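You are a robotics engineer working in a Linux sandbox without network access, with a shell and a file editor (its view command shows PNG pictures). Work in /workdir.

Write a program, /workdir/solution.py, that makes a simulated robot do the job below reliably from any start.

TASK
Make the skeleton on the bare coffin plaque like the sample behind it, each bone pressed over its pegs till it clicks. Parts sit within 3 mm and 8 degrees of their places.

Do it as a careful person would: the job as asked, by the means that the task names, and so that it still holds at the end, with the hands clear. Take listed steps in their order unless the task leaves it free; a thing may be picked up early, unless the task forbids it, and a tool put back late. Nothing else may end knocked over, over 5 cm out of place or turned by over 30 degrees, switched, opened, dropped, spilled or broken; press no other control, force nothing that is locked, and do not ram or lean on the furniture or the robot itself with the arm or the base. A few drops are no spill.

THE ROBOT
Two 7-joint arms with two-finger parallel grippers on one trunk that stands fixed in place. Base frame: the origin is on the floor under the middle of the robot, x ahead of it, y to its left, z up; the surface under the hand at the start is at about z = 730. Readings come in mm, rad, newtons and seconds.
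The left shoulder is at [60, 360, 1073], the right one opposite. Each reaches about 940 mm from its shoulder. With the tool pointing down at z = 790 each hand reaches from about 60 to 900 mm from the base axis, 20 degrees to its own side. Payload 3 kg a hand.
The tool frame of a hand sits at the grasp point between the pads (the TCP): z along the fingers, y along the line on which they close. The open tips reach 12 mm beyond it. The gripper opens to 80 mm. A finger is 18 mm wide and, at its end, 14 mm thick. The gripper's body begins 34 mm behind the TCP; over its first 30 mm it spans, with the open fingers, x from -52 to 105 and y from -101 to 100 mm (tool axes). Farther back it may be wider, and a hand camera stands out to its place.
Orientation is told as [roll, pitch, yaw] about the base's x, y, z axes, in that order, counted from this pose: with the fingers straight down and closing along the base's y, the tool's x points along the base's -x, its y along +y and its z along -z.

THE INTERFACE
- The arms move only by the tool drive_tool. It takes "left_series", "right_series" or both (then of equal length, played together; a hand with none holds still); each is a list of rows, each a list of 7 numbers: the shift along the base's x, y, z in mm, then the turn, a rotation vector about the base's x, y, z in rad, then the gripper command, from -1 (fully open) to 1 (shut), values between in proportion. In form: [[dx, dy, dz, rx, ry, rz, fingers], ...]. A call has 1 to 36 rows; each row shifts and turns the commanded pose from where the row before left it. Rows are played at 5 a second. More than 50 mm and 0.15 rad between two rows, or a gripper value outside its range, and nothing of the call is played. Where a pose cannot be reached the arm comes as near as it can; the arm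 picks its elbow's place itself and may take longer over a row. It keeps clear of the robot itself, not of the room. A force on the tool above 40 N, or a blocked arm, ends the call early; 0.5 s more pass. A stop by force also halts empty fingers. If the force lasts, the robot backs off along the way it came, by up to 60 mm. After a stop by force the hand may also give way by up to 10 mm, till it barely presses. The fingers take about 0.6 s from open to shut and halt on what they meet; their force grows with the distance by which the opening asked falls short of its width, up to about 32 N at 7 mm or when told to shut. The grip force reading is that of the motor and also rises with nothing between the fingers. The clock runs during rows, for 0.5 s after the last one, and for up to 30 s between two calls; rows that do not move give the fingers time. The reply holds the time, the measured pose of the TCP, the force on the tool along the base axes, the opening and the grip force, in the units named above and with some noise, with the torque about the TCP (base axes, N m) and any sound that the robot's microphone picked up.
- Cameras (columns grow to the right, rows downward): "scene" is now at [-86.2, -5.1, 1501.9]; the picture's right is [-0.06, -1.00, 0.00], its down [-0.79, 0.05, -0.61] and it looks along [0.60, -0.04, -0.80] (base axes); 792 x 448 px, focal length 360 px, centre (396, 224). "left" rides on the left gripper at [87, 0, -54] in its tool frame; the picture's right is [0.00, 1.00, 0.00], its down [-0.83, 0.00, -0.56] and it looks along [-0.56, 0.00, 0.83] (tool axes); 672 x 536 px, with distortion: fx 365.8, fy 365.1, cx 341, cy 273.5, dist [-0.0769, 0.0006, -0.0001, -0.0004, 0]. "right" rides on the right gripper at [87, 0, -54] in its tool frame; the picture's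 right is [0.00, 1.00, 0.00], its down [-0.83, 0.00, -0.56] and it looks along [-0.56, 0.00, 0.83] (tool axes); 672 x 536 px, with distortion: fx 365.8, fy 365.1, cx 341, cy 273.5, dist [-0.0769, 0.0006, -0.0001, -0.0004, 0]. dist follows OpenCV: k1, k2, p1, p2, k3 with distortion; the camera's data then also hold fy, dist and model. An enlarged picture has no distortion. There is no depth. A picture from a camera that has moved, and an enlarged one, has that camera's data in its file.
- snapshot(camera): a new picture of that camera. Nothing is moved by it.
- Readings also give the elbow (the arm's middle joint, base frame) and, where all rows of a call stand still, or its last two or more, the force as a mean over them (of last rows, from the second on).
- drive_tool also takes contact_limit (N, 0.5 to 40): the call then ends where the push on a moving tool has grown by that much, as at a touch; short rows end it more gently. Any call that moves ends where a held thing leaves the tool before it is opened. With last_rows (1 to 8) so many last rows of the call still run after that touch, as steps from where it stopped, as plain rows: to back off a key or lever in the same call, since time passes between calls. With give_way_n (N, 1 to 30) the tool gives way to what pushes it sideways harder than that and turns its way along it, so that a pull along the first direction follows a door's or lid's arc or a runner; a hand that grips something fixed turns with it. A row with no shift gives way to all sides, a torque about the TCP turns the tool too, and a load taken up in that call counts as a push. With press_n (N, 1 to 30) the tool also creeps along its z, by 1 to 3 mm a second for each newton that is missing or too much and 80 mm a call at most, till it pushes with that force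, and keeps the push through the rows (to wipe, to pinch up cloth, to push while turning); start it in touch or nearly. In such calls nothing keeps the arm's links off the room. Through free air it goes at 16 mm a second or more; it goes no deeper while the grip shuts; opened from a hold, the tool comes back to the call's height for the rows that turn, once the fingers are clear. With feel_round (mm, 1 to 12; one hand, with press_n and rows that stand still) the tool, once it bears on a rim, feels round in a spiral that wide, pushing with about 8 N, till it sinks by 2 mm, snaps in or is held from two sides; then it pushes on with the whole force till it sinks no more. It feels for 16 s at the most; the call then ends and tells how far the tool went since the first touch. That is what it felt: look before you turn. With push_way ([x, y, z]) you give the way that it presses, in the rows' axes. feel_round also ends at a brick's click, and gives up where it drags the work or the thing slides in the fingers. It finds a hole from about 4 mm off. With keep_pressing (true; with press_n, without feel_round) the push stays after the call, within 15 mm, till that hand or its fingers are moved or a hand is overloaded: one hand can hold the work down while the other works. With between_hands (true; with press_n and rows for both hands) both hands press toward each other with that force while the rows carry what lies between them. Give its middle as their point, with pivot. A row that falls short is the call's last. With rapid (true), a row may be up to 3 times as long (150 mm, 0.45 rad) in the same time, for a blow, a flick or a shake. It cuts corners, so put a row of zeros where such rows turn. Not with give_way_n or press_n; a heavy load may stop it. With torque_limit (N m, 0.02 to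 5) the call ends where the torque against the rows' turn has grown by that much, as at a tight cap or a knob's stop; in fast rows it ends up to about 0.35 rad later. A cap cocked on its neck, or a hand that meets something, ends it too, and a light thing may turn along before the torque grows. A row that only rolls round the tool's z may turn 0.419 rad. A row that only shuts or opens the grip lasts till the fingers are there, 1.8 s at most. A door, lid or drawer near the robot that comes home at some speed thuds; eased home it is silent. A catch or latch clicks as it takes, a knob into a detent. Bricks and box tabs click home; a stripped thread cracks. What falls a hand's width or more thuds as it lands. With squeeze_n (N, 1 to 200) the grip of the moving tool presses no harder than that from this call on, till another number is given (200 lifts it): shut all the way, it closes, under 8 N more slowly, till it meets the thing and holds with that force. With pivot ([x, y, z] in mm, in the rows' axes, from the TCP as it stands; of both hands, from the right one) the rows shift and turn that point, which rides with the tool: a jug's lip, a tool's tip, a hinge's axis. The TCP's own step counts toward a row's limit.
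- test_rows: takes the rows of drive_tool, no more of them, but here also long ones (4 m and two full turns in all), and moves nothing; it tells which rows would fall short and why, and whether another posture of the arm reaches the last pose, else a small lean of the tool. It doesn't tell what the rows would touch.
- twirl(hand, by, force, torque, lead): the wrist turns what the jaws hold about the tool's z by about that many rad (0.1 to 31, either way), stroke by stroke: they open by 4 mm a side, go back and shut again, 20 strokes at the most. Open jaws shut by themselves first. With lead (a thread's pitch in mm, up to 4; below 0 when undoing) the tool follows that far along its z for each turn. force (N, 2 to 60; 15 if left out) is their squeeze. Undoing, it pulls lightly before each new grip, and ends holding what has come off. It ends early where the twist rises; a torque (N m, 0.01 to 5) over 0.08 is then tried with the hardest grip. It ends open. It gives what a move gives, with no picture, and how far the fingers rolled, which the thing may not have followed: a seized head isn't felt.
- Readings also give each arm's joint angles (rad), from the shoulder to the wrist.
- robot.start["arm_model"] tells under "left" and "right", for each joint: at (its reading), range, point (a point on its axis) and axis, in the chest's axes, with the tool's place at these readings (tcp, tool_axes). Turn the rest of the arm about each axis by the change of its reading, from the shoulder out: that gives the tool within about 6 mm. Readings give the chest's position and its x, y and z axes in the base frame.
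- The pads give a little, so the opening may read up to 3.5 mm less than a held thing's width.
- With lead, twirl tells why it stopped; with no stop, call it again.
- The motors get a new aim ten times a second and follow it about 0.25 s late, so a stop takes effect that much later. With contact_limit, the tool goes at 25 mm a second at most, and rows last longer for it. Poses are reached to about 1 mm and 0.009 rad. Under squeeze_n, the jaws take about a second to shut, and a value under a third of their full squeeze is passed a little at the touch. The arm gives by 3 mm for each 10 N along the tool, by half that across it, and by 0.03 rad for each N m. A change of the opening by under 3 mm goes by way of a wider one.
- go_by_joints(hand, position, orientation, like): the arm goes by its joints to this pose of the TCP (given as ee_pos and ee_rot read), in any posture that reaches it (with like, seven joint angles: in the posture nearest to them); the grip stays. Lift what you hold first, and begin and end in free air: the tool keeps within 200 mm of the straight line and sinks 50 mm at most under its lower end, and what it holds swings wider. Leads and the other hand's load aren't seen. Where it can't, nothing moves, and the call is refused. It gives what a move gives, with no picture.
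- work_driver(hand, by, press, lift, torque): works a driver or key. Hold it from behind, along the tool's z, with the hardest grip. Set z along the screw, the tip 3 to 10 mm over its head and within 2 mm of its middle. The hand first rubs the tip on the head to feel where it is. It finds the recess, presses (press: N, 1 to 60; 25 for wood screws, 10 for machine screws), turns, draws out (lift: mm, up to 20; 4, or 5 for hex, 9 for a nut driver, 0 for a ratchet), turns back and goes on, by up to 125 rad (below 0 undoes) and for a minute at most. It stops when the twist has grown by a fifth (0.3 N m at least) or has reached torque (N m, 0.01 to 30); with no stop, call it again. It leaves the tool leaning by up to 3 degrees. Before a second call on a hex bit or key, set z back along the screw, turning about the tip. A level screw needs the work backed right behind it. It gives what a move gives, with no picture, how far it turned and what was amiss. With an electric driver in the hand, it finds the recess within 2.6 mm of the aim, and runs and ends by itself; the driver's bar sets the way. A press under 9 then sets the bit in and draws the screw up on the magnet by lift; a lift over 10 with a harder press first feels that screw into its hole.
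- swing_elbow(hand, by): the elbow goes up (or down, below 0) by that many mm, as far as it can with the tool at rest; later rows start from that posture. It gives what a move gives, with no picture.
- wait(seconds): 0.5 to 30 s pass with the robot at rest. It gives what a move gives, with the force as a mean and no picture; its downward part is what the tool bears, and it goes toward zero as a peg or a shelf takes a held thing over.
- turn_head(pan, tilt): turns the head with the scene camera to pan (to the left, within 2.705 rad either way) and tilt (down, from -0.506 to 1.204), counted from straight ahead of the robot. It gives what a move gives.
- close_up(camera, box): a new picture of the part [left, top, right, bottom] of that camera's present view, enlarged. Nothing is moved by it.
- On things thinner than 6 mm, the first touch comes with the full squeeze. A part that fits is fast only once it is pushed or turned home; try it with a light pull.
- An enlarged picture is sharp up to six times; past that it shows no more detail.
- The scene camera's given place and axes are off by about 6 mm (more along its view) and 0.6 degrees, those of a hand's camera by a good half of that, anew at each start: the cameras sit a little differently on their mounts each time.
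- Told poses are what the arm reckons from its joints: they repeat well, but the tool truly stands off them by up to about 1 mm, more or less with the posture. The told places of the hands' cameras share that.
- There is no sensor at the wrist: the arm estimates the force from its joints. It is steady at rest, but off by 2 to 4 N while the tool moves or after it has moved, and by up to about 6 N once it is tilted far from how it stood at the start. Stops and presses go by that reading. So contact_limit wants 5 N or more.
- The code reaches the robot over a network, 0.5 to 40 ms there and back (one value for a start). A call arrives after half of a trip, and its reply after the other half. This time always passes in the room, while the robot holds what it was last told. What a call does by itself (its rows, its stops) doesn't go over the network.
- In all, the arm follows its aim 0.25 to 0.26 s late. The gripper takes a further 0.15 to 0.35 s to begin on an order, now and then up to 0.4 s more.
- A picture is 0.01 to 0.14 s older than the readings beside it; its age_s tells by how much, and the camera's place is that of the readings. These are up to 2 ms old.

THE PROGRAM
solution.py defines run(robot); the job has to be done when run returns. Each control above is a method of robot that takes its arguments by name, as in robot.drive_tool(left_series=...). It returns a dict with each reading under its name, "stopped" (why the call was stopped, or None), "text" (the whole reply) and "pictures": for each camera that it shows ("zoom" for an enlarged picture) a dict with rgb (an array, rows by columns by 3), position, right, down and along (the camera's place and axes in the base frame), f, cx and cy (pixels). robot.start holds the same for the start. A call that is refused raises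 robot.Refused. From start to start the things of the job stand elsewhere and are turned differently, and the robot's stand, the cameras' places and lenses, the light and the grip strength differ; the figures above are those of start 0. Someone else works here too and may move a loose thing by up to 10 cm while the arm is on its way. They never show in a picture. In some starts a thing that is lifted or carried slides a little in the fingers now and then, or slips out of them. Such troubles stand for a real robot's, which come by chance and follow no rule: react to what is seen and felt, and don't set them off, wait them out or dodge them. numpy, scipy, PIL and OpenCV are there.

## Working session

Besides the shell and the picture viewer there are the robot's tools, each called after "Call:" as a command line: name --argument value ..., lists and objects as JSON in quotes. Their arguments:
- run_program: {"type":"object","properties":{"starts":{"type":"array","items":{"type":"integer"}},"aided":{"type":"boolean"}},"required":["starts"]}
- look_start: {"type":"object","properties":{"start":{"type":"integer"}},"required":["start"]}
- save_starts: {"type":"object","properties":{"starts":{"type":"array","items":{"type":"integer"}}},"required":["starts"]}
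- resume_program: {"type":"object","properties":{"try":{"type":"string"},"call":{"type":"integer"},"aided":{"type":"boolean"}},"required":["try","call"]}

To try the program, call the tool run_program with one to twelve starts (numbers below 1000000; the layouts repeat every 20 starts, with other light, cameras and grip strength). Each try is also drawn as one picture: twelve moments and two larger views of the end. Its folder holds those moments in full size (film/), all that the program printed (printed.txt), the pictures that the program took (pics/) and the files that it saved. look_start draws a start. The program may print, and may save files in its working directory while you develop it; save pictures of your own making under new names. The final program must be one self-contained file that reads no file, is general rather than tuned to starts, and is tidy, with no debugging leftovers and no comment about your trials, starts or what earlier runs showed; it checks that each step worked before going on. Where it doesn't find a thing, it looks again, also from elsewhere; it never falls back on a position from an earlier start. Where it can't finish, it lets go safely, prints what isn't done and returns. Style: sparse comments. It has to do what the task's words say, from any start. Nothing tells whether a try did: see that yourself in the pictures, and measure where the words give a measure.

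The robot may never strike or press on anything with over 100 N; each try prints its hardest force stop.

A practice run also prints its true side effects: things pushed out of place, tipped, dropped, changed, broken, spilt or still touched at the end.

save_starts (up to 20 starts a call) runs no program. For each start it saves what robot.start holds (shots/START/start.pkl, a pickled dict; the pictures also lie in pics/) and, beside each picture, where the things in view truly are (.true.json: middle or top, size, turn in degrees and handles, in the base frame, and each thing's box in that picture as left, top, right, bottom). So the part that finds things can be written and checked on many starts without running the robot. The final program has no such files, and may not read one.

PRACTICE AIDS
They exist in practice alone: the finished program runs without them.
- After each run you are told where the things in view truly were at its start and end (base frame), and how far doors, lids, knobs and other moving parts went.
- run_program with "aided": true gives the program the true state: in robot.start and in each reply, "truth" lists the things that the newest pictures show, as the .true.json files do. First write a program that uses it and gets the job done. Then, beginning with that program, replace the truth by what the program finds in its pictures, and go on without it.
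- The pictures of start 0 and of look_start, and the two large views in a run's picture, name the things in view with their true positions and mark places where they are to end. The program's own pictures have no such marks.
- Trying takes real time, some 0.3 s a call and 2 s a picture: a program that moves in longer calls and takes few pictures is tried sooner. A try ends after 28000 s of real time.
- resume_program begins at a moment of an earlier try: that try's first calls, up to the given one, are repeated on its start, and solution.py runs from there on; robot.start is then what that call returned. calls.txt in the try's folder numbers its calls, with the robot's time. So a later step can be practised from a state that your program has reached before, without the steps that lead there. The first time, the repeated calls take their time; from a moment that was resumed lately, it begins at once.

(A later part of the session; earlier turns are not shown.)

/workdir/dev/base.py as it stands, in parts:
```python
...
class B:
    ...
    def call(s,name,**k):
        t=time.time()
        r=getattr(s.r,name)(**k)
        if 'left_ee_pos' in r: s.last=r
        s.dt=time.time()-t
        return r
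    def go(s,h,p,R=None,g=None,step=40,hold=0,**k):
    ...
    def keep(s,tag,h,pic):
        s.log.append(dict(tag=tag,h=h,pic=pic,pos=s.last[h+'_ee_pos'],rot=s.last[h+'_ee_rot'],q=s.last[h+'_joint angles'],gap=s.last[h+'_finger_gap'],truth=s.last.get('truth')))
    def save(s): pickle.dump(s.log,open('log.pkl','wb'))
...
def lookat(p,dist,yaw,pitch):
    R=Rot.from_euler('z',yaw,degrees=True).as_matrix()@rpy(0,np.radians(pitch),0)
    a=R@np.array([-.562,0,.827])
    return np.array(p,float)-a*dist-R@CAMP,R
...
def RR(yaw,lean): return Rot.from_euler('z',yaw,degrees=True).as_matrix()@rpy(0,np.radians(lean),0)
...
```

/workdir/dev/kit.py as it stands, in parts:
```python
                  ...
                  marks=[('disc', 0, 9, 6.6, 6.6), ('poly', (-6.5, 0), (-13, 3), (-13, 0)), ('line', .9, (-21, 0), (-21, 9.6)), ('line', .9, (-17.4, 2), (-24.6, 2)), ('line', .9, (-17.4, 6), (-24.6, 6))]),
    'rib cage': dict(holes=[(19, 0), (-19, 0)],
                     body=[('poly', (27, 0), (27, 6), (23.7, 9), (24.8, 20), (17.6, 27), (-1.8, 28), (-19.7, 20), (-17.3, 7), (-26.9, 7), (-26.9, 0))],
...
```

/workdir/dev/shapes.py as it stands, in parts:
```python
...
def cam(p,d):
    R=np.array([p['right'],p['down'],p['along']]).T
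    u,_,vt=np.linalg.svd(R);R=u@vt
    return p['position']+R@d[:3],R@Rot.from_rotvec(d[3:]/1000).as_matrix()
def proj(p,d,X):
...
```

View /tmp/v/a.png

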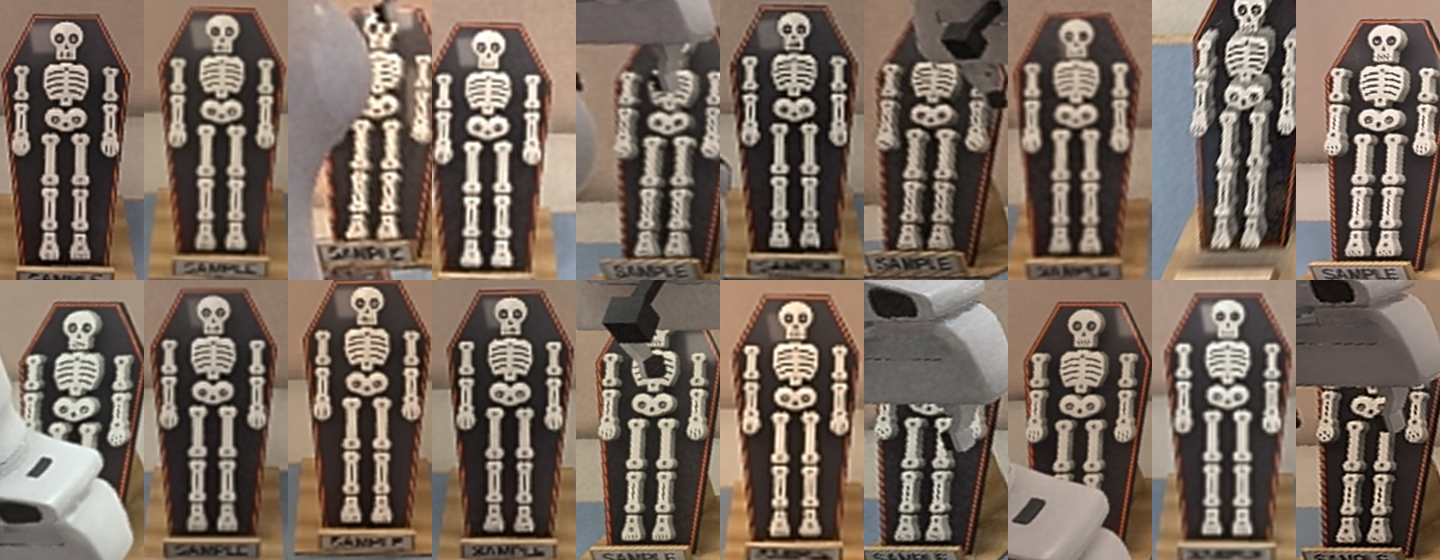

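```bash
cd /workdir; df -h . | tail -1; cat > dev/p1.py <<'E'
"""Builds the skeleton on the coffin plaque, guided by the two hand cameras.

Lengths are in mm. A bone's frame lies on its underside midway between its holes, the plaque's in
the middle of its face; x points to the head. The hand's frame sits at the TCP, with z up the hand,
y along the closing line and the camera on the -x side.
"""
from itertools import product

import cv2
import numpy as np
from scipy.ndimage import gaussian_filter1d, map_coordinates, maximum_filter
from scipy.optimize import least_squares
from scipy.spatial.transform import Rotation

DEG = np.pi / 180
TABLE = 730.0
BOARD, PLATE, PEG, THICK = 9.0, 8.0, 8.0, 11.0
HOLE_RADIUS, PEG_TOP_RADIUS = 2.85, 1.8
BORDER = [(-157.5, 50.2), (83.7, 77.5), (157.2, 38.5)]
BORDER_WIDTH = 2.3
SAMPLE_RISE = 60 * DEG
TIP_GAP = 2.0
CARRY = 32.0
HOVER = 60.0


# ---------------------------------------------------------------- geometry

def frame(position=(0, 0, 0), yaw=0.0, pitch=0.0, roll=0.0):
    pose = np.eye(4)
    pose[:3, :3] = Rotation.from_euler('xyz', [roll, pitch, yaw]).as_matrix()
    pose[:3, 3] = position
    return pose


def twist(six):
    pose = np.eye(4)
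    pose[:3, :3] = Rotation.from_rotvec(six[3:]).as_matrix()
    pose[:3, 3] = six[:3]
    return pose


def untwist(pose):
    return np.r_[pose[:3, 3], Rotation.from_matrix(pose[:3, :3]).as_rotvec()]


def inverse(pose):
    return np.linalg.inv(pose)


def apply(pose, points):
    return np.asarray(points, float) @ pose[:3, :3].T + pose[:3, 3]


def shifted(pose, x=0.0, y=0.0, z=0.0):
    moved = pose.copy()
    moved[:3, 3] += (x, y, z)
    return moved


def heading(pose):
    return np.arctan2(pose[1, 0], pose[0, 0])


def tilt(pose):
    return np.arccos(np.clip(pose[2, 2], -1, 1))


def apart(a, b):
    return np.linalg.norm(a[:2, 3] - b[:2, 3])


def unit(vector):
    return vector / np.linalg.norm(vector)


def wrap(angle):
    return (angle + np.pi) % (2 * np.pi) - np.pi


def at_height(points, z):
    points = np.asarray(points, float)
    return np.concatenate([points[..., :2], np.full(points.shape[:-1] + (1,), float(z))], -1)


def lattice(*axes):
    return np.stack(np.meshgrid(*axes, indexing='ij'), -1).astype(float)


def circle(count):
    turn = np.arange(count) * 2 * np.pi / count
    return np.c_[np.cos(turn), np.sin(turn)]


def disc(radius):
    return cv2.getStructuringElement(cv2.MORPH_ELLIPSE, (2 * int(radius) + 1,) * 2)


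# ---------------------------------------------------------------- the kit

class Kind:
    """A kind of bone. Shapes are given for y >= 0 and mirrored. A grip is (x, turn in degrees,
    width); those in seat_grips leave room for the fingers on the plaque."""
    SCALE, HALF = 10, 450

    def __init__(self, name, hole, body, marks=(), eye=0.0, seat_grips=(), other_grips=(), reversible=False):
        self.name, self.reversible = name, reversible
        self.holes = np.array([hole, np.negative(hole)], float)
        self.spot = eye or HOLE_RADIUS
        self.seat_grips, self.grips = list(seat_grips), list(seat_grips) + list(other_grips)
        self.mask = (cv2.GaussianBlur(self.draw(body).astype(np.float32), (0, 0), 5) > .5).astype(np.uint8)
        self.rim, self.rim_normals = self.trace(self.mask, 10)
        spots = [('oval', x, y, self.spot, self.spot) for x, y in self.holes]
        self.marks, outward = self.trace(self.draw(spots + list(marks)), 7)
        self.mark_normals = -outward

    def draw(self, shapes):
        image = np.zeros((2 * self.HALF + 1,) * 2, np.uint8)
        for shape, *size in shapes:
            if shape == 'bar':
                points = [(size[0], 0), (size[0], size[2]), (size[1], size[2]), (size[1], 0)]
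            elif shape == 'oval':
                points = circle(90) * size[2:] + size[:2]
            else:
                points = size[1:] if shape == 'line' else size
            pixels = np.round((np.array(points)[:, ::-1] * self.SCALE + self.HALF) * 16).astype(np.int32)
            if shape == 'line':
                cv2.polylines(image, [pixels], False, 1, round(size[0] * self.SCALE), shift=4)
            else:
                cv2.fillPoly(image, [pixels], 1, shift=4)
        return image | image[:, ::-1]

    def trace(self, mask, step):
        contours = cv2.findContours(mask, cv2.RETR_EXTERNAL, cv2.CHAIN_APPROX_NONE)[0]
        cells = np.vstack([c[::step, 0, ::-1] for c in contours])
        slopes = np.gradient(cv2.GaussianBlur(mask.astype(np.float32), (0, 0), 3))
        normals = -np.stack([s[cells[:, 0], cells[:, 1]] for s in slopes], 1)
        normals /= np.linalg.norm(normals, axis=1, keepdims=True) + 1e-9
        return at_height((cells - self.HALF) / self.SCALE, 0), at_height(normals, 0)

    def hides(self, eye, points):
        """Which points this bone covers, seen from eye; all in the bone's frame."""
        hidden = np.zeros(len(points), bool)
        for z in (2.0, THICK / 2, THICK - 1):
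            share = (z - points[:, 2:]) / (eye[2] - points[:, 2:])
            cells = (points + share * (eye - points))[:, :2] * self.SCALE + self.HALF
            cells = np.clip(np.round(cells).astype(int), 0, 2 * self.HALF)
            hidden |= (share[:, 0] > 0) & (self.mask[cells[:, 0], cells[:, 1]] > 0)
        return hidden

    def edges(self, eye):
        """Points, normals (bright to dark) and colour channel of the edges seen from eye."""
        facing = ((eye - self.rim) * self.rim_normals).sum(1) > 0
        rim = self.rim + np.where(facing, 0.3, THICK - 0.4)[:, None] * [0, 0, 1]
        seen = ~self.hides(eye, rim + 0.3 * self.rim_normals)
        return [(rim[seen], self.rim_normals[seen], 'tone'), (at_height(self.marks, THICK), self.mark_normals, 'tone')]


def limb(name, hole, half_width, knob, marks=()):
    x, y, radius = knob
    body = [('bar', -x, x, half_width), ('oval', x, y, radius, radius), ('oval', -x, y, radius, radius)]
    return Kind(name, (hole, 0), body, marks, seat_grips=[(0, 0, 2 * half_width)],
                other_grips=[(0, 90, 2 * (x + radius))], reversible=True)


SKULL = Kind('skull', (0, 9), [('oval', 3, 0, 18, 21), ('bar', -26.8, -10, 11.9)],
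             [('poly', (-6.5, 0), (-13, 3), (-13, 0)), ('line', .9, (-21, 0), (-21, 9.6)),
              ('line', .9, (-17.4, 2), (-24.6, 2)), ('line', .9, (-17.4, 6), (-24.6, 6))],
             eye=6.6, seat_grips=[(3, 0, 42), (3, 18, 41.5), (3, -18, 41.5)], other_grips=[(-3, 90, 47.8)])
RIBS = Kind('rib cage', (19, 0),
            [('poly', (27, 0), (27, 6), (23.7, 9), (24.8, 20), (17.6, 27), (-1.8, 28), (-19.7, 20),
              (-17.3, 7), (-26.9, 7), (-26.9, 0))],
            [('line', 2.8, (16, 5), (15.5, 13), (12, 22)), ('line', 2.8, (8, 5), (7.5, 14), (4, 24)),
             ('line', 2.8, (0, 5), (-.5, 14), (-4, 23)), ('line', 2.8, (-8, 5), (-8.5, 12), (-12, 19))],
            seat_grips=[(1, 0, 56)], other_grips=[(0, 90, 54)])
HIP = Kind('hip bone', (0, 13), [('oval', 2, 12, 11.8, 13.9), ('oval', -4, 0, 10, 16)], [('oval', -6, 0, 3.6, 2.7)],
           eye=5.4, seat_grips=[(2, 0, 51.8)], other_grips=[(0, 90, 27.5)])
UPPER_ARM = limb('upper arm bone', 14.6, 5.2, (15.6, 3.5, 5.8))
THIGH = limb('thigh bone', 24.2, 6.1, (25, 4.1, 6.8))
SHIN = limb('shin bone', 18.8, 6.5, (19.7, 3.6, 6.1), [('oval', 0, 0, 11.1, 1.45)])
FOREARM = Kind('forearm bone', (16, 0),
               [('bar', -17, 17, 6.1), ('oval', 17, 3.4, 5.8, 5.8), ('oval', -17, 3.4, 5.8, 5.8),
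                ('oval', -29.5, 0, 12.2, 11)],
               [('oval', 0, 0, 9.1, 1.45), ('line', 1.2, (-28.7, 0), (-40, 0)), ('line', 1.2, (-28.7, 5), (-38, 5.7))],
               seat_grips=[(0, 0, 12.2)], other_grips=[(-9.5, 90, 64.5)])
FOOT = Kind('foot bone', (5.5, 0), [('poly', (11.9, 0), (11.9, 7), (1.5, 7), (-10.5, 12), (-18.6, 11), (-18.6, 0))],
            [('line', 1.2, (-12.9, 2.1), (-17, 2.3)), ('line', 1.2, (-12.9, 6.2), (-17, 6.6))],
            seat_grips=[(8.5, 0, 14)], other_grips=[(-3.4, 90, 30.5)])
KINDS = [SKULL, RIBS, HIP, UPPER_ARM, THIGH, SHIN, FOREARM, FOOT]


class Seat:
    def __init__(self, kind, x, y=0.0):
        self.kind, self.pose = kind, frame((x, y, 0))
        self.name = ('left ' if y > 0 else 'right ' if y < 0 else '') + kind.name


# In the order of work: wide bones before their neighbours, and feet before shins, for the fingers' sake.
SEATS = [Seat(RIBS, 71.7), Seat(SKULL, 129.7), Seat(HIP, 27.7)] + [
    Seat(kind, x, side * y) for side in (-1, 1) for kind, x, y in
    [(THIGH, -22.5, 19), (FOOT, -124.4, 19), (SHIN, -83.4, 19), (UPPER_ARM, 72.6, 56), (FOREARM, 24.5, 56)]]
CORNERS = at_height(BORDER + [(x, -y) for x, y in BORDER[::-1]], 0)


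class Plaque:
    """The plaque's edges: its orange border, the bare pegs' tops and the bones on the filled seats."""

    def __init__(self, filled=(), covered=None):
        self.filled, self.covered = list(filled), covered

    def edges(self, eye):
        points, normals = [], []
        for a, b in zip(CORNERS, np.roll(CORNERS, 1, 0)):
            along, length = unit(b - a), np.linalg.norm(b - a)
            for normal in np.cross(along, [[0, 0, 1], [0, 0, -1]]):
                line = a + np.arange(4, length - 3, 3)[:, None] * along + normal * BORDER_WIDTH / 2
                points.append(line)
                normals.append(np.tile(normal, (len(line), 1)))
        groups = [(np.vstack(points), np.vstack(normals), 'orange')]
        ring = at_height(circle(12), 0)
        for seat in SEATS:
            place = seat.pose[:3, 3]
            if seat in self.filled:
                groups += [(p[::3] + place, n[::3], c) for p, n, c in seat.kind.edges(eye - place)]
            elif seat is not self.covered:
                tops = at_height(seat.kind.holes, PEG) + place
                groups += [(top + ring * PEG_TOP_RADIUS, ring, 'tone') for top in tops]
        return groups


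# ---------------------------------------------------------------- seeing

class Picture:
    """An undistorted picture of a hand camera, with the hand's pose and opening."""

    def __init__(self, data, arm):
        self.rgb = cv2.GaussianBlur(data['rgb'].astype(np.float32), (0, 0), 0.7)
        self.f, self.centre = data['f'], np.array([data['cx'], data['cy']])
        self.told = np.eye(4)
        self.told[:3, :3] = Rotation.from_matrix(np.c_[data['right'], data['down'], data['along']]).as_matrix()
        self.told[:3, 3] = data['position']
        self.camera = self.told @ arm.mount
        self.hand, self.gap = arm.pose, arm.gap
        red, blue = self.rgb[..., 0], self.rgb[..., 2]
        self.channels = {'tone': 2 * np.log(red + 12) - np.log(blue + 12),
                         'orange': 1.5 * (red - blue) / (red + blue + 40)}

    @property
    def eye(self):
        return self.camera[:3, 3]

    def project(self, points):
        local = apply(inverse(self.camera), points)
        return local[..., :2] / np.maximum(local[..., 2:], 1e-3) * self.f + self.centre

    def shows(self, points):
        """Which points are inside the picture and not behind a finger."""
        pixels = self.project(points)
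        seen = ((pixels > 4) & (pixels < np.array(self.rgb.shape[1::-1]) - 5)).all(-1)
        for side, (low, high, inner, outer) in product((1, -1), [(-12.5, 9, -.3, 15), (9, 45, 4, 27)]):
            box = lattice([-10.5, 10.5], side * (self.gap / 2 + np.array([inner, outer])), [low, high]).reshape(-1, 3)
            hull = cv2.convexHull(self.project(apply(self.hand, box)).astype(np.float32))[:, 0]
            behind = np.ones(seen.shape, bool)
            for a, step in zip(hull, np.roll(hull, -1, 0) - hull):
                behind &= step[0] * (pixels[..., 1] - a[1]) > step[1] * (pixels[..., 0] - a[0])
            seen &= ~behind
        return seen

    def warp(self, image, points):
        return cv2.remap(image, np.clip(self.project(points), -9, 9999).astype(np.float32), None,
                         cv2.INTER_LINEAR, borderMode=cv2.BORDER_REPLICATE)

    def find_edges(self, model, pose, reach):
        """For each visible edge point of the model: how the six pose changes move it along its
        normal, how far off the picture shows it, how clear that edge is, and the size of a pixel."""
        eye = apply(inverse(pose), self.eye)
        groups = model.edges(eye)
        points, normals = (np.vstack([g[i] for g in groups]) for i in (0, 1))
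        channel = np.concatenate([[g[2]] * len(g[0]) for g in groups])
        seen = self.shows(apply(pose, points))
        points, normals, channel = points[seen], normals[seen], channel[seen]
        sight = points - eye
        pixel = np.linalg.norm(sight, axis=1) / self.f
        step = np.maximum(reach, 2.5 * pixel) / 15
        offsets = np.arange(-17, 18) * step[:, None]
        pixels = self.project(apply(pose, points[:, None] + offsets[..., None] * normals[:, None]))
        profile = np.zeros(offsets.shape)
        for name, image in self.channels.items():
            chosen = pixels[channel == name]
            profile[channel == name] = map_coordinates(image, [chosen[..., 1], chosen[..., 0]], order=1, mode='nearest')
        fall = -gaussian_filter1d(profile, 1.2, order=1, mode='nearest')
        peaks = (fall[:, 2:-2] > fall[:, 1:-3]) & (fall[:, 2:-2] >= fall[:, 3:-1])
        best = (fall[:, 2:-2] * peaks * (1 - .5 * np.abs(np.linspace(-1, 1, 31)))).argmax(1) + 2
        before, top, after = (fall[np.arange(len(fall)), best + i] for i in (-1, 0, 1))
        off = (best - 17 + np.clip((after - before) / (2 * (2 * top - before - after) + 1e-9), -.5, .5)) * step
        clarity = np.clip(top * np.maximum(pixel / step, 3) / 0.05 - 0.3, 0, 1) * peaks.any(1)
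        pull = normals - ((normals * sight).sum(1) / sight[:, 2])[:, None] * [0, 0, 1]
        return np.c_[pull, np.cross(points, pull)], off, clarity, pixel


class Fit:
    """A model's pose fitted to pictures. spread is the trust in the guess, in mm and degrees, in
    the model's frame; score is the share of its visible edges that the pictures bear out."""

    def __init__(self, pictures, model, guess, spread, reach=3.0):
        prior = np.diag(1 / (np.array(spread) * [1, 1, 1, DEG, DEG, DEG]) ** 2)
        self.pose, self.score, self.count = guess, 0.0, 0
        for search in (reach, reach, reach / 2, 1.2, 0.8, 0.8):
            slopes, off, clarity, pixel = map(np.concatenate, zip(*[
                picture.find_edges(model, self.pose, search) for picture in pictures]))
            self.count = len(off)
            if self.count < 25:
                self.score = 0.0
                return
            noise = np.hypot(0.12, 0.35 * pixel)
            drift, change = untwist(inverse(guess) @ self.pose), np.zeros(6)
            for tolerance in np.geomspace(search / 1.5, search / 5, 5):
                miss = (off - slopes @ change) / np.maximum(tolerance, noise)
                weight = clarity / (1 + miss ** 2) ** 2 / noise ** 2 / 4
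                information = slopes.T @ (slopes * weight[:, None]) + prior
                change = np.linalg.solve(information, slopes.T @ (weight * off) - prior @ drift)
            self.pose = self.pose @ twist(change)
            self.score = np.mean(clarity * (np.abs(off - slopes @ change) < 2.4 * noise))


def match_border(picture, plane, half, turns):
    """The best match of the plaque's border within half of a plane's origin: score and pose."""
    axis = np.arange(-half - 180, half + 181, 3.0)
    points = apply(plane, at_height(lattice(axis, axis), 0))
    lines = cv2.morphologyEx(picture.channels['orange'], cv2.MORPH_TOPHAT, disc(7))
    lines = cv2.dilate(np.clip(lines / 0.4 - 0.3, 0, 1), disc(1))
    flat = cv2.GaussianBlur(picture.warp(lines, points) * picture.shows(points), (0, 0), 1.2)
    best = (-1.0, plane)
    for turn in turns:
        template = np.zeros((121, 121), np.float32)
        corners = apply(frame(yaw=turn), CORNERS)[:, 1::-1] / 3 + 60
        cv2.polylines(template, [np.round(corners).astype(np.int32)], True, 1.0)
        _, score, _, (j, i) = cv2.minMaxLoc(cv2.matchTemplate(flat, template / template.sum(), cv2.TM_CCORR))
        if score > best[0]:
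            best = (score, plane @ frame((axis[i + 60], axis[j + 60], 0), turn))
    return best


def detect_bones(picture, kinds, middle, half, level):
    """Bones lying at about this level within half of middle, as (kind, fit), the surest first.
    Each dark spot is tried as a hole of each kind, at every turn."""
    axis = np.arange(-half - 50, half + 50, 0.5)
    points = at_height(lattice(axis + middle[0], axis + middle[1]), level + THICK)
    tone, seen = picture.warp(picture.channels['tone'], points), picture.shows(points)
    slopes = np.stack(np.gradient(cv2.GaussianBlur(tone, (0, 0), 1.4)), -1)
    slopes *= (seen / (np.linalg.norm(slopes, axis=-1) + 0.015))[..., None]
    radius = np.linalg.norm(lattice(*[np.arange(-9, 9.5, 0.5)] * 2), axis=-1)
    turns = circle(90)
    spins = np.stack([turns, turns[:, ::-1] * [-1, 1]], 1)
    guesses = []
    for kind in kinds:
        core, ring = radius < kind.spot - 0.3, np.abs(radius - kind.spot - 1.2) < 0.8
        darkness = cv2.filter2D(tone, -1, ring / ring.sum() - core / core.sum()) * seen
        spots = np.argwhere((darkness == maximum_filter(darkness, 11)) & (darkness > 0.15))
        spots = spots[((spots > 100) & (spots < len(axis) - 100)).all(1)]
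        spots = spots[np.argsort(-darkness[spots[:, 0], spots[:, 1]])[:70]]
        outline = np.vstack([kind.rim[::2], kind.marks[::3]])[:, :2]
        normals = np.vstack([kind.rim_normals[::2], kind.mark_normals[::3]])[:, :2] @ spins
        for hole in kind.holes:
            offsets = np.round((outline - hole) @ spins * 2).astype(int)
            for spot in spots:
                cells = np.clip(offsets + spot, 0, len(axis) - 1)
                agreement = -(slopes[cells[..., 0], cells[..., 1]] * normals).sum(-1).mean(1)
                best = agreement.argmax()
                if agreement[best] > 0.33:
                    place = points[spot[0], spot[1], :2] - hole @ spins[best]
                    guesses.append((agreement[best], kind, frame((*place, level), best * 4 * DEG)))
    found = []
    for _, kind, guess in sorted(guesses, key=lambda g: -g[0])[:60]:
        if all(apart(guess, fit.pose) > 20 or (fit.score < 0.8 and other is not kind) for other, fit in found):
            fit = Fit([picture], kind, guess, (5, 5, 6, 2, 2, 5), 2.0)
            if fit.score > 0.55 and fit.count > 0.6 * (len(kind.rim) + len(kind.marks)):
                found.append((kind, fit))
    found.sort(key=lambda item: -item[1].score)
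    return [item for i, item in enumerate(found) if all(apart(item[1].pose, f.pose) > 20 for _, f in found[:i])]
E
cat > dev/e5.py <<'E'
def run(robot):
    b=B(robot)
    def shot(tag,h,box=(0,0,672,536)):
        r=b.call('close_up',camera=h,box=list(box)); b.keep(tag,h,r['pictures']['zoom'])
    b.go('right',[300,-480,980]); b.go('left',[400,100,1020],RR(0,5),hold=1); shot('first','left')
    T={}
    for t in robot.start['truth']+b.last['truth']: T[t['name']]=t
    pl=np.array(T['coffin plaque']['centre'])
    b.go('left',*lookat(pl+[290,0,130],430,0,-30),hold=1); shot('sample','left')
    for h,s in (('left',1),('right',-1)):
        for u,v,d in ((-90,240,320),(120,240,320),(10,400,380)):
            t=pl+[u,s*v,0]
            b.go(h,*lookat(t,d,0,28 if t[0]<600 else 15 if t[0]<720 else 0),hold=1); shot('survey',h)
        b.go(h,[300,480*s,980],RR(0,0))
    b.save()
E
cat dev/base.py dev/e5.py > solution.py
```

```text
/dev/vda        252G  1.7G   80G   2% /
```

Call:
run_program --starts '[18,9,6,15]' --aided true

```text
start 18: the program ran to its end; ended at 23 s after 19 calls; force stops 0; side effects: none; picture: runs/006_start18/film.png
truly, at the start (base frame, mm): coffin plaque middle [575.0, 35.0, 747.0], turned -90.0 degrees; skull middle [555.0, -390.0, 735.0], turned 154.0 degrees; rib cage middle [771.0, 226.0, 744.0], turned -142.0 degrees; hip bone middle [605.0, -300.0, 744.0], turned -80.0 degrees; upper arm bone middle [500.0, 195.0, 744.0], turned -75.0 degrees; upper arm bone middle [661.0, -119.0, 744.0], turned 129.0 degrees; forearm bone middle [611.0, 202.0, 744.0], turned -100.0 degrees; forearm bone middle [566.0, -218.0, 744.0], turned -70.0 degrees; thigh bone middle [590.0, 357.0, 744.0], turned 147.0 degrees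; thigh bone middle [500.0, -125.0, 744.0], turned -102.0 degrees; shin bone middle [580.0, 266.0, 744.0], turned -30.0 degrees; shin bone middle [595.0, -130.0, 744.0], turned -84.0 degrees; foot bone middle [463.0, 287.0, 744.0], turned 97.0 degrees; foot bone middle [482.0, -214.0, 744.0], turned -105.0 degrees; skeleton kit board middle [670.0, 35.0, 734.0], turned -90.0 degrees; winding peg middle [665.0, 528.0, 761.0], turned -90.0 degrees
truly, at the end (base frame, mm): coffin plaque middle [575.0, 35.0, 747.0], turned -90.0 degrees; skull middle [555.0, -390.0, 735.0], turned 154.0 degrees; rib cage middle [771.0, 226.0, 744.0], turned -142.0 degrees; hip bone middle [605.0, -300.0, 744.0], turned -80.0 degrees; upper arm bone middle [500.0, 195.0, 744.0], turned -75.0 degrees; upper arm bone middle [661.0, -119.0, 744.0], turned 129.0 degrees; forearm bone middle [611.0, 202.0, 744.0], turned -100.0 degrees; forearm bone middle [566.0, -218.0, 744.0], turned -70.0 degrees; thigh bone middle [590.0, 357.0, 744.0], turned 147.0 degrees; thigh bone middle [500.0, -125.0, 744.0], turned -102.0 degrees; shin bone middle [580.0, 266.0, 744.0], turned -30.0 degrees; shin bone middle [595.0, -130.0, 744.0], turned -84.0 degrees; foot bone middle [463.0, 287.0, 744.0], turned 97.0 degrees; foot bone middle [482.0, -214.0, 744.0], turned -105.0 degrees; ball of twine middle [489.0, 505.0, 766.0], turned -71.0 degrees; winding peg middle [665.0, 528.0, 761.0], turned -90.0 degrees

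start 9: the program ran to its end; ended at 26 s after 19 calls; force stops 0; side effects: none; picture: runs/006_start9/film.png
truly, at the start (base frame, mm): coffin plaque middle [675.0, 85.0, 747.0], turned -90.0 degrees; skull middle [741.0, -147.0, 744.0], turned 91.0 degrees; rib cage middle [882.0, 312.0, 744.0], turned 29.0 degrees; hip bone middle [705.0, -250.0, 744.0], turned -80.0 degrees; upper arm bone middle [600.0, 245.0, 744.0], turned -75.0 degrees; upper arm bone middle [767.0, -68.0, 744.0], turned -155.0 degrees; forearm bone middle [711.0, 252.0, 744.0], turned -100.0 degrees; forearm bone middle [666.0, -168.0, 744.0], turned -70.0 degrees; thigh bone middle [694.0, 401.0, 744.0], turned 89.0 degrees; thigh bone middle [600.0, -75.0, 744.0], turned -102.0 degrees; shin bone middle [675.0, 330.0, 744.0], turned -115.0 degrees; shin bone middle [685.0, -69.0, 744.0], turned -43.0 degrees; foot bone middle [565.0, 323.0, 744.0], turned 32.0 degrees; foot bone middle [582.0, -164.0, 744.0], turned -105.0 degrees; ball of twine middle [666.0, 520.0, 766.0], turned -90.0 degrees; winding peg middle [765.0, 578.0, 761.0], turned -90.0 degrees
truly, at the end (base frame, mm): coffin plaque middle [675.0, 85.0, 747.0], turned -90.0 degrees; skull middle [741.0, -147.0, 744.0], turned 91.0 degrees; rib cage middle [882.0, 312.0, 744.0], turned 29.0 degrees; hip bone middle [705.0, -250.0, 744.0], turned -80.0 degrees; upper arm bone middle [600.0, 245.0, 744.0], turned -75.0 degrees; upper arm bone middle [767.0, -68.0, 744.0], turned -155.0 degrees; forearm bone middle [711.0, 252.0, 744.0], turned -100.0 degrees; forearm bone middle [666.0, -168.0, 744.0], turned -70.0 degrees; thigh bone middle [694.0, 401.0, 744.0], turned 89.0 degrees;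 thigh bone middle [600.0, -75.0, 744.0], turned -102.0 degrees; shin bone middle [675.0, 330.0, 744.0], turned -115.0 degrees; shin bone middle [685.0, -69.0, 744.0], turned -43.0 degrees; foot bone middle [565.0, 323.0, 744.0], turned 32.0 degrees; foot bone middle [582.0, -164.0, 744.0], turned -105.0 degrees; ball of twine middle [666.0, 520.0, 766.0], turned -90.0 degrees

start 6: the program ran to its end; ended at 21 s after 19 calls; force stops 0; side effects: none; picture: runs/006_start6/film.png
truly, at the start (base frame, mm): coffin plaque middle [525.0, -15.0, 747.0], turned -90.0 degrees; skull middle [644.0, -342.0, 744.0], turned -44.0 degrees; rib cage middle [358.0, 285.0, 744.0], turned 87.0 degrees; hip bone middle [555.0, -350.0, 744.0], turned -80.0 degrees; upper arm bone middle [450.0, 145.0, 744.0], turned -75.0 degrees; upper arm bone middle [614.0, -175.0, 744.0], turned 117.0 degrees; forearm bone middle [561.0, 152.0, 744.0], turned -100.0 degrees; forearm bone middle [495.0, -256.0, 744.0], turned 142.0 degrees; thigh bone middle [509.0, 308.0, 744.0], turned -137.0 degrees; thigh bone middle [450.0, -175.0, 744.0], turned -102.0 degrees; shin bone middle [525.0, 230.0, 744.0], turned -115.0 degrees; shin bone middle [545.0, -180.0, 744.0], turned -84.0 degrees; foot bone middle [437.0, 228.0, 744.0], turned -60.0 degrees; foot bone middle [429.0, -250.0, 744.0], turned -171.0 degrees; ball of twine middle [490.0, 458.0, 766.0], turned -93.0 degrees; winding peg middle [615.0, 478.0, 761.0], turned -90.0 degrees
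truly, at the end (base frame, mm): coffin plaque middle [525.0, -15.0, 747.0], turned -90.0 degrees; skull middle [644.0, -342.0, 744.0], turned -44.0 degrees; rib cage middle [358.0, 285.0, 744.0], turned 87.0 degrees; hip bone middle [555.0, -350.0, 744.0], turned -80.0 degrees; upper arm bone middle [450.0, 145.0, 744.0], turned -75.0 degrees; upper arm bone middle [614.0, -175.0, 744.0], turned 117.0 degrees; forearm bone middle [561.0, 152.0, 744.0], turned -100.0 degrees; forearm bone middle [495.0, -256.0, 744.0], turned 142.0 degrees; thigh bone middle [509.0, 308.0, 744.0], turned -137.0 degrees; thigh bone middle [450.0, -175.0, 744.0], turned -102.0 degrees; shin bone middle [525.0, 230.0, 744.0], turned -115.0 degrees; shin bone middle [545.0, -180.0, 744.0], turned -84.0 degrees; foot bone middle [437.0, 228.0, 744.0], turned -60.0 degrees; foot bone middle [429.0, -250.0, 744.0], turned -171.0 degrees; ball of twine middle [490.0, 458.0, 766.0], turned -93.0 degrees; winding peg middle [615.0, 478.0, 761.0], turned -90.0 degrees

start 15: the program ran to its end; ended at 26 s after 19 calls; force stops 0; side effects: none; picture: runs/006_start15/film.png
truly, at the start (base frame, mm): coffin plaque middle [715.0, 26.0, 747.0], turned -90.0 degrees; skull middle [855.0, -232.0, 744.0], turned -134.0 degrees; rib cage middle [891.0, 262.0, 744.0], turned 103.0 degrees; hip bone middle [735.0, -290.0, 744.0], turned -13.0 degrees; upper arm bone middle [640.0, 186.0, 744.0], turned -75.0 degrees; upper arm bone middle [824.0, -140.0, 744.0], turned -120.0 degrees; forearm bone middle [728.0, 205.0, 744.0], turned 107.0 degrees; forearm bone middle [705.0, -227.0, 744.0], turned -70.0 degrees; thigh bone middle [716.0, 356.0, 744.0], turned -82.0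 degrees; thigh bone middle [639.0, -134.0, 744.0], turned -102.0 degrees; shin bone middle [715.0, 271.0, 744.0], turned -115.0 degrees; shin bone middle [743.0, -121.0, 744.0], turned -159.0 degrees; foot bone middle [627.0, 269.0, 744.0], turned -60.0 degrees; foot bone middle [637.0, -214.0, 744.0], turned -48.0 degrees; ball of twine middle [735.0, 497.0, 766.0], turned -84.0 degrees; winding peg middle [815.0, 528.0, 761.0], turned -90.0 degrees
truly, at the end (base frame, mm): coffin plaque middle [715.0, 26.0, 747.0], turned -90.0 degrees; skull middle [855.0, -232.0, 744.0], turned -134.0 degrees; rib cage middle [891.0, 262.0, 744.0], turned 103.0 degrees; hip bone middle [735.0, -290.0, 744.0], turned -13.0 degrees; upper arm bone middle [640.0, 186.0, 744.0], turned -75.0 degrees; upper arm bone middle [824.0, -140.0, 744.0], turned -120.0 degrees; forearm bone middle [728.0, 205.0, 744.0], turned 107.0 degrees; forearm bone middle [705.0, -227.0, 744.0], turned -70.0 degrees; thigh bone middle [716.0, 356.0, 744.0], turned -82.0 degrees; thigh bone middle [639.0, -134.0, 744.0], turned -102.0 degrees; shin bone middle [715.0, 271.0, 744.0], turned -115.0 degrees; shin bone middle [743.0, -121.0, 744.0], turned -159.0 degrees; foot bone middle [627.0, 269.0, 744.0], turned -60.0 degrees; foot bone middle [637.0, -214.0, 744.0], turned -48.0 degrees
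```

```bash
cd /workdir; cat > dev/t1.py <<'E'
import pickle,sys,time,types
sys.path.insert(0,'/workdir/dev')
from p1 import *
np.set_printoptions(precision=1,suppress=True,linewidth=200)
def pic(l,mount=np.eye(4)):
    arm=types.SimpleNamespace(mount=mount,pose=frame(l['pos'],*l['rot'][::-1]),gap=l['gap'])
    return Picture(l['pic'],arm)
def P6(T): x=untwist(T); x[3:]/=DEG; return x
if __name__=='__main__':
  rows=[]
  for s in (18,9,6,15):
    L=pickle.load(open(f'runs/006_start{s}/log.pkl','rb'))
    ps=[pic(l) for l in L]
    t=time.time(); sc,T=match_border(ps[0],frame((650,0,747)),330,np.arange(-180,180,4)*DEG); f=Fit(ps[:1],Plaque(),T,(20,20,10,1,1,5),8)
    print(s,ps[0].f,'plaque %.2f'%sc,P6(T),P6(f.pose),'%.2f'%f.score,f.count,'%.1fs'%(time.time()-t))
    c=[match_border(ps[1],f.pose@frame((d,0,150),pitch=-SAMPLE_RISE),90,[0]) for d in range(200,400,15)]
    sc,S=max(c,key=lambda c:c[0]); g=Fit(ps[1:2],Plaque(SEATS),S,(20,20,20,5,5,5),8); print('   sample %.2f'%sc,P6(inverse(f.pose)@g.pose),'%.2f'%g.score)
    for l,p in zip(L[2:],ps[2:]):
        t=time.time(); mid=p.eye+p.camera[:3,2]*(750-p.eye[2])/p.camera[2,2]
        d=detect_bones(p,KINDS,mid,250,739); out=[]
        for k,ft in d:
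            tr=min([t for t in l['truth'] if t['size'][2]==11],key=lambda t:np.hypot(*(t['centre'][:2]-ft.pose[:2,3])))
            ok=tr['name']==k.name and np.hypot(*(tr['centre'][:2]-ft.pose[:2,3]))<20
            out.append('%s %.2f z%.0f%s'%(k.name[:4],ft.score,ft.pose[2,3],'' if ok else ' FALSE'))
        print('   %.1fs'%(time.time()-t),', '.join(out))
    rows.append(np.hstack([cv2.resize(l['pic']['rgb'][...,::-1],(300,240),interpolation=cv2.INTER_AREA) for l in [L[i] for i in (0,1,3,4,7)]]))
  cv2.imwrite('/tmp/v/a.png',np.vstack(rows))
E
python3 dev/t1.py
```

```text
18 312.6 plaque 0.38 [572.  33. 747.   0.   0.   0.] [571.9  32.4 746.6  -0.3   0.4  -0.4] 0.55 844 0.1s
   sample 0.23 [302.9  -1.1  98.1   0.5 -59.7   0.1] 0.22
   1.3s fore 0.98 z736, shin 0.97 z739, uppe 0.92 z738, foot 0.90 z742, thig 0.83 z738
   1.3s rib  0.99 z739, uppe 0.99 z738, shin 0.98 z739, fore 0.97 z740, thig 0.89 z737
   1.3s fore 1.00 z739, shin 0.99 z739, uppe 0.97 z736, foot 0.90 z736, thig 0.80 z741
   1.4s fore 0.96 z737, shin 0.92 z738, hip  0.88 z736, thig 0.87 z739, uppe 0.87 z736, foot 0.81 z741, skul 0.68 z730
   1.3s thig 0.99 z736, foot 0.98 z736, shin 0.95 z739, hip  0.94 z737, uppe 0.90 z738, fore 0.90 z740, skul 0.88 z727
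   1.3s shin 0.97 z737, uppe 0.93 z738, skul 0.92 z728, thig 0.92 z736, hip  0.87 z737, fore 0.86 z739, foot 0.76 z738
9 312.6 plaque 0.31 [671.  78. 747.   0.   0.   0.] [679.   78.7 740.1  -0.3   0.1  -0.3] 0.59 844 0.1s
   sample 0.25 [293.3   0.4 102.   -1.4 -64.8  -0.3] 0.24
   1.3s uppe 0.97 z737, fore 0.97 z737, shin 0.95 z738, thig 0.93 z735, foot 0.81 z743
   1.3s uppe 1.00 z739, fore 0.99 z738, thig 0.99 z737, shin 0.96 z739, rib  0.94 z738
   1.3s uppe 1.00 z737, fore 0.98 z738, shin 0.98 z736, foot 0.96 z740, thig 0.76 z735
   1.4s shin 0.87 z744, fore 0.80 z740, foot 0.76 z748, uppe 0.75 z739, thig 0.75 z745, hip  0.75 z742, skul 0.67 z740
   1.4s fore 0.92 z743, shin 0.91 z742, hip  0.87 z741, skul 0.70 z741, uppe 0.65 z739
   1.4s shin 0.90 z740, thig 0.89 z739, foot 0.85 z743, fore 0.83 z741, uppe 0.79 z739, skul 0.67 z739, hip  0.60 z739
6 312.6 plaque 0.50 [524.  -9. 747.   0.   0.   0.] [530.  -12.8 739.6   1.8  -1.    0.9] 0.49 844 0.1s
   sample 0.25 [298.2   0.5 145.9  -1.2 -54.5   0.4] 0.52
   1.4s rib  0.92 z735, fore 0.81 z736, shin 0.81 z735, uppe 0.79 z735, foot 0.66 z744, thig 0.56 z737
   1.4s uppe 0.90 z736, thig 0.84 z733, fore 0.81 z737, shin 0.79 z741, foot 0.78 z737
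   1.3s uppe 0.93 z736, shin 0.92 z737, rib  0.89 z735, thig 0.89 z737, fore 0.81 z736, foot 0.65 z738
   1.5s uppe 0.86 z740, shin 0.84 z742, thig 0.80 z742, fore 0.79 z744, skul 0.77 z742, hip  0.75 z740, foot 0.71 z745
   1.3s thig 0.96 z745, shin 0.90 z747, hip  0.88 z745, fore 0.86 z745, foot 0.85 z742, uppe 0.77 z737, skul 0.75 z747
   1.4s shin 0.90 z742, thig 0.90 z741, uppe 0.88 z738, foot 0.79 z741, fore 0.78 z742, hip  0.75 z744, skul 0.64 z742
15 312.6 plaque 0.41 [707.  27. 747.   0.   0.   0.] [711.2  26.6 743.4   0.9  -0.1  -0.1] 0.45 844 0.1s
   sample 0.27 [303.2   0.1 142.4  -0.  -58.2   0.8] 0.60
   1.5s rib  0.91 z737, fore 0.87 z735, uppe 0.78 z734, shin 0.76 z736, foot 0.74 z736, thig 0.70 z735
   1.3s uppe 0.94 z737, fore 0.91 z734, rib  0.89 z735, shin 0.87 z735, thig 0.86 z734
   1.4s uppe 0.99 z734, shin 0.88 z737, foot 0.87 z738, fore 0.84 z736, thig 0.64 z736
   1.7s shin 0.80 z737, thig 0.77 z735, fore 0.76 z737, foot 0.66 z734, hip  0.63 z738
   1.5s thig 0.91 z736, fore 0.87 z736, shin 0.79 z737, uppe 0.75 z735, foot 0.71 z741, hip  0.68 z735
   1.5s thig 0.89 z735, fore 0.82 z737, shin 0.77 z738, foot 0.75 z737, hip  0.57 z737
```

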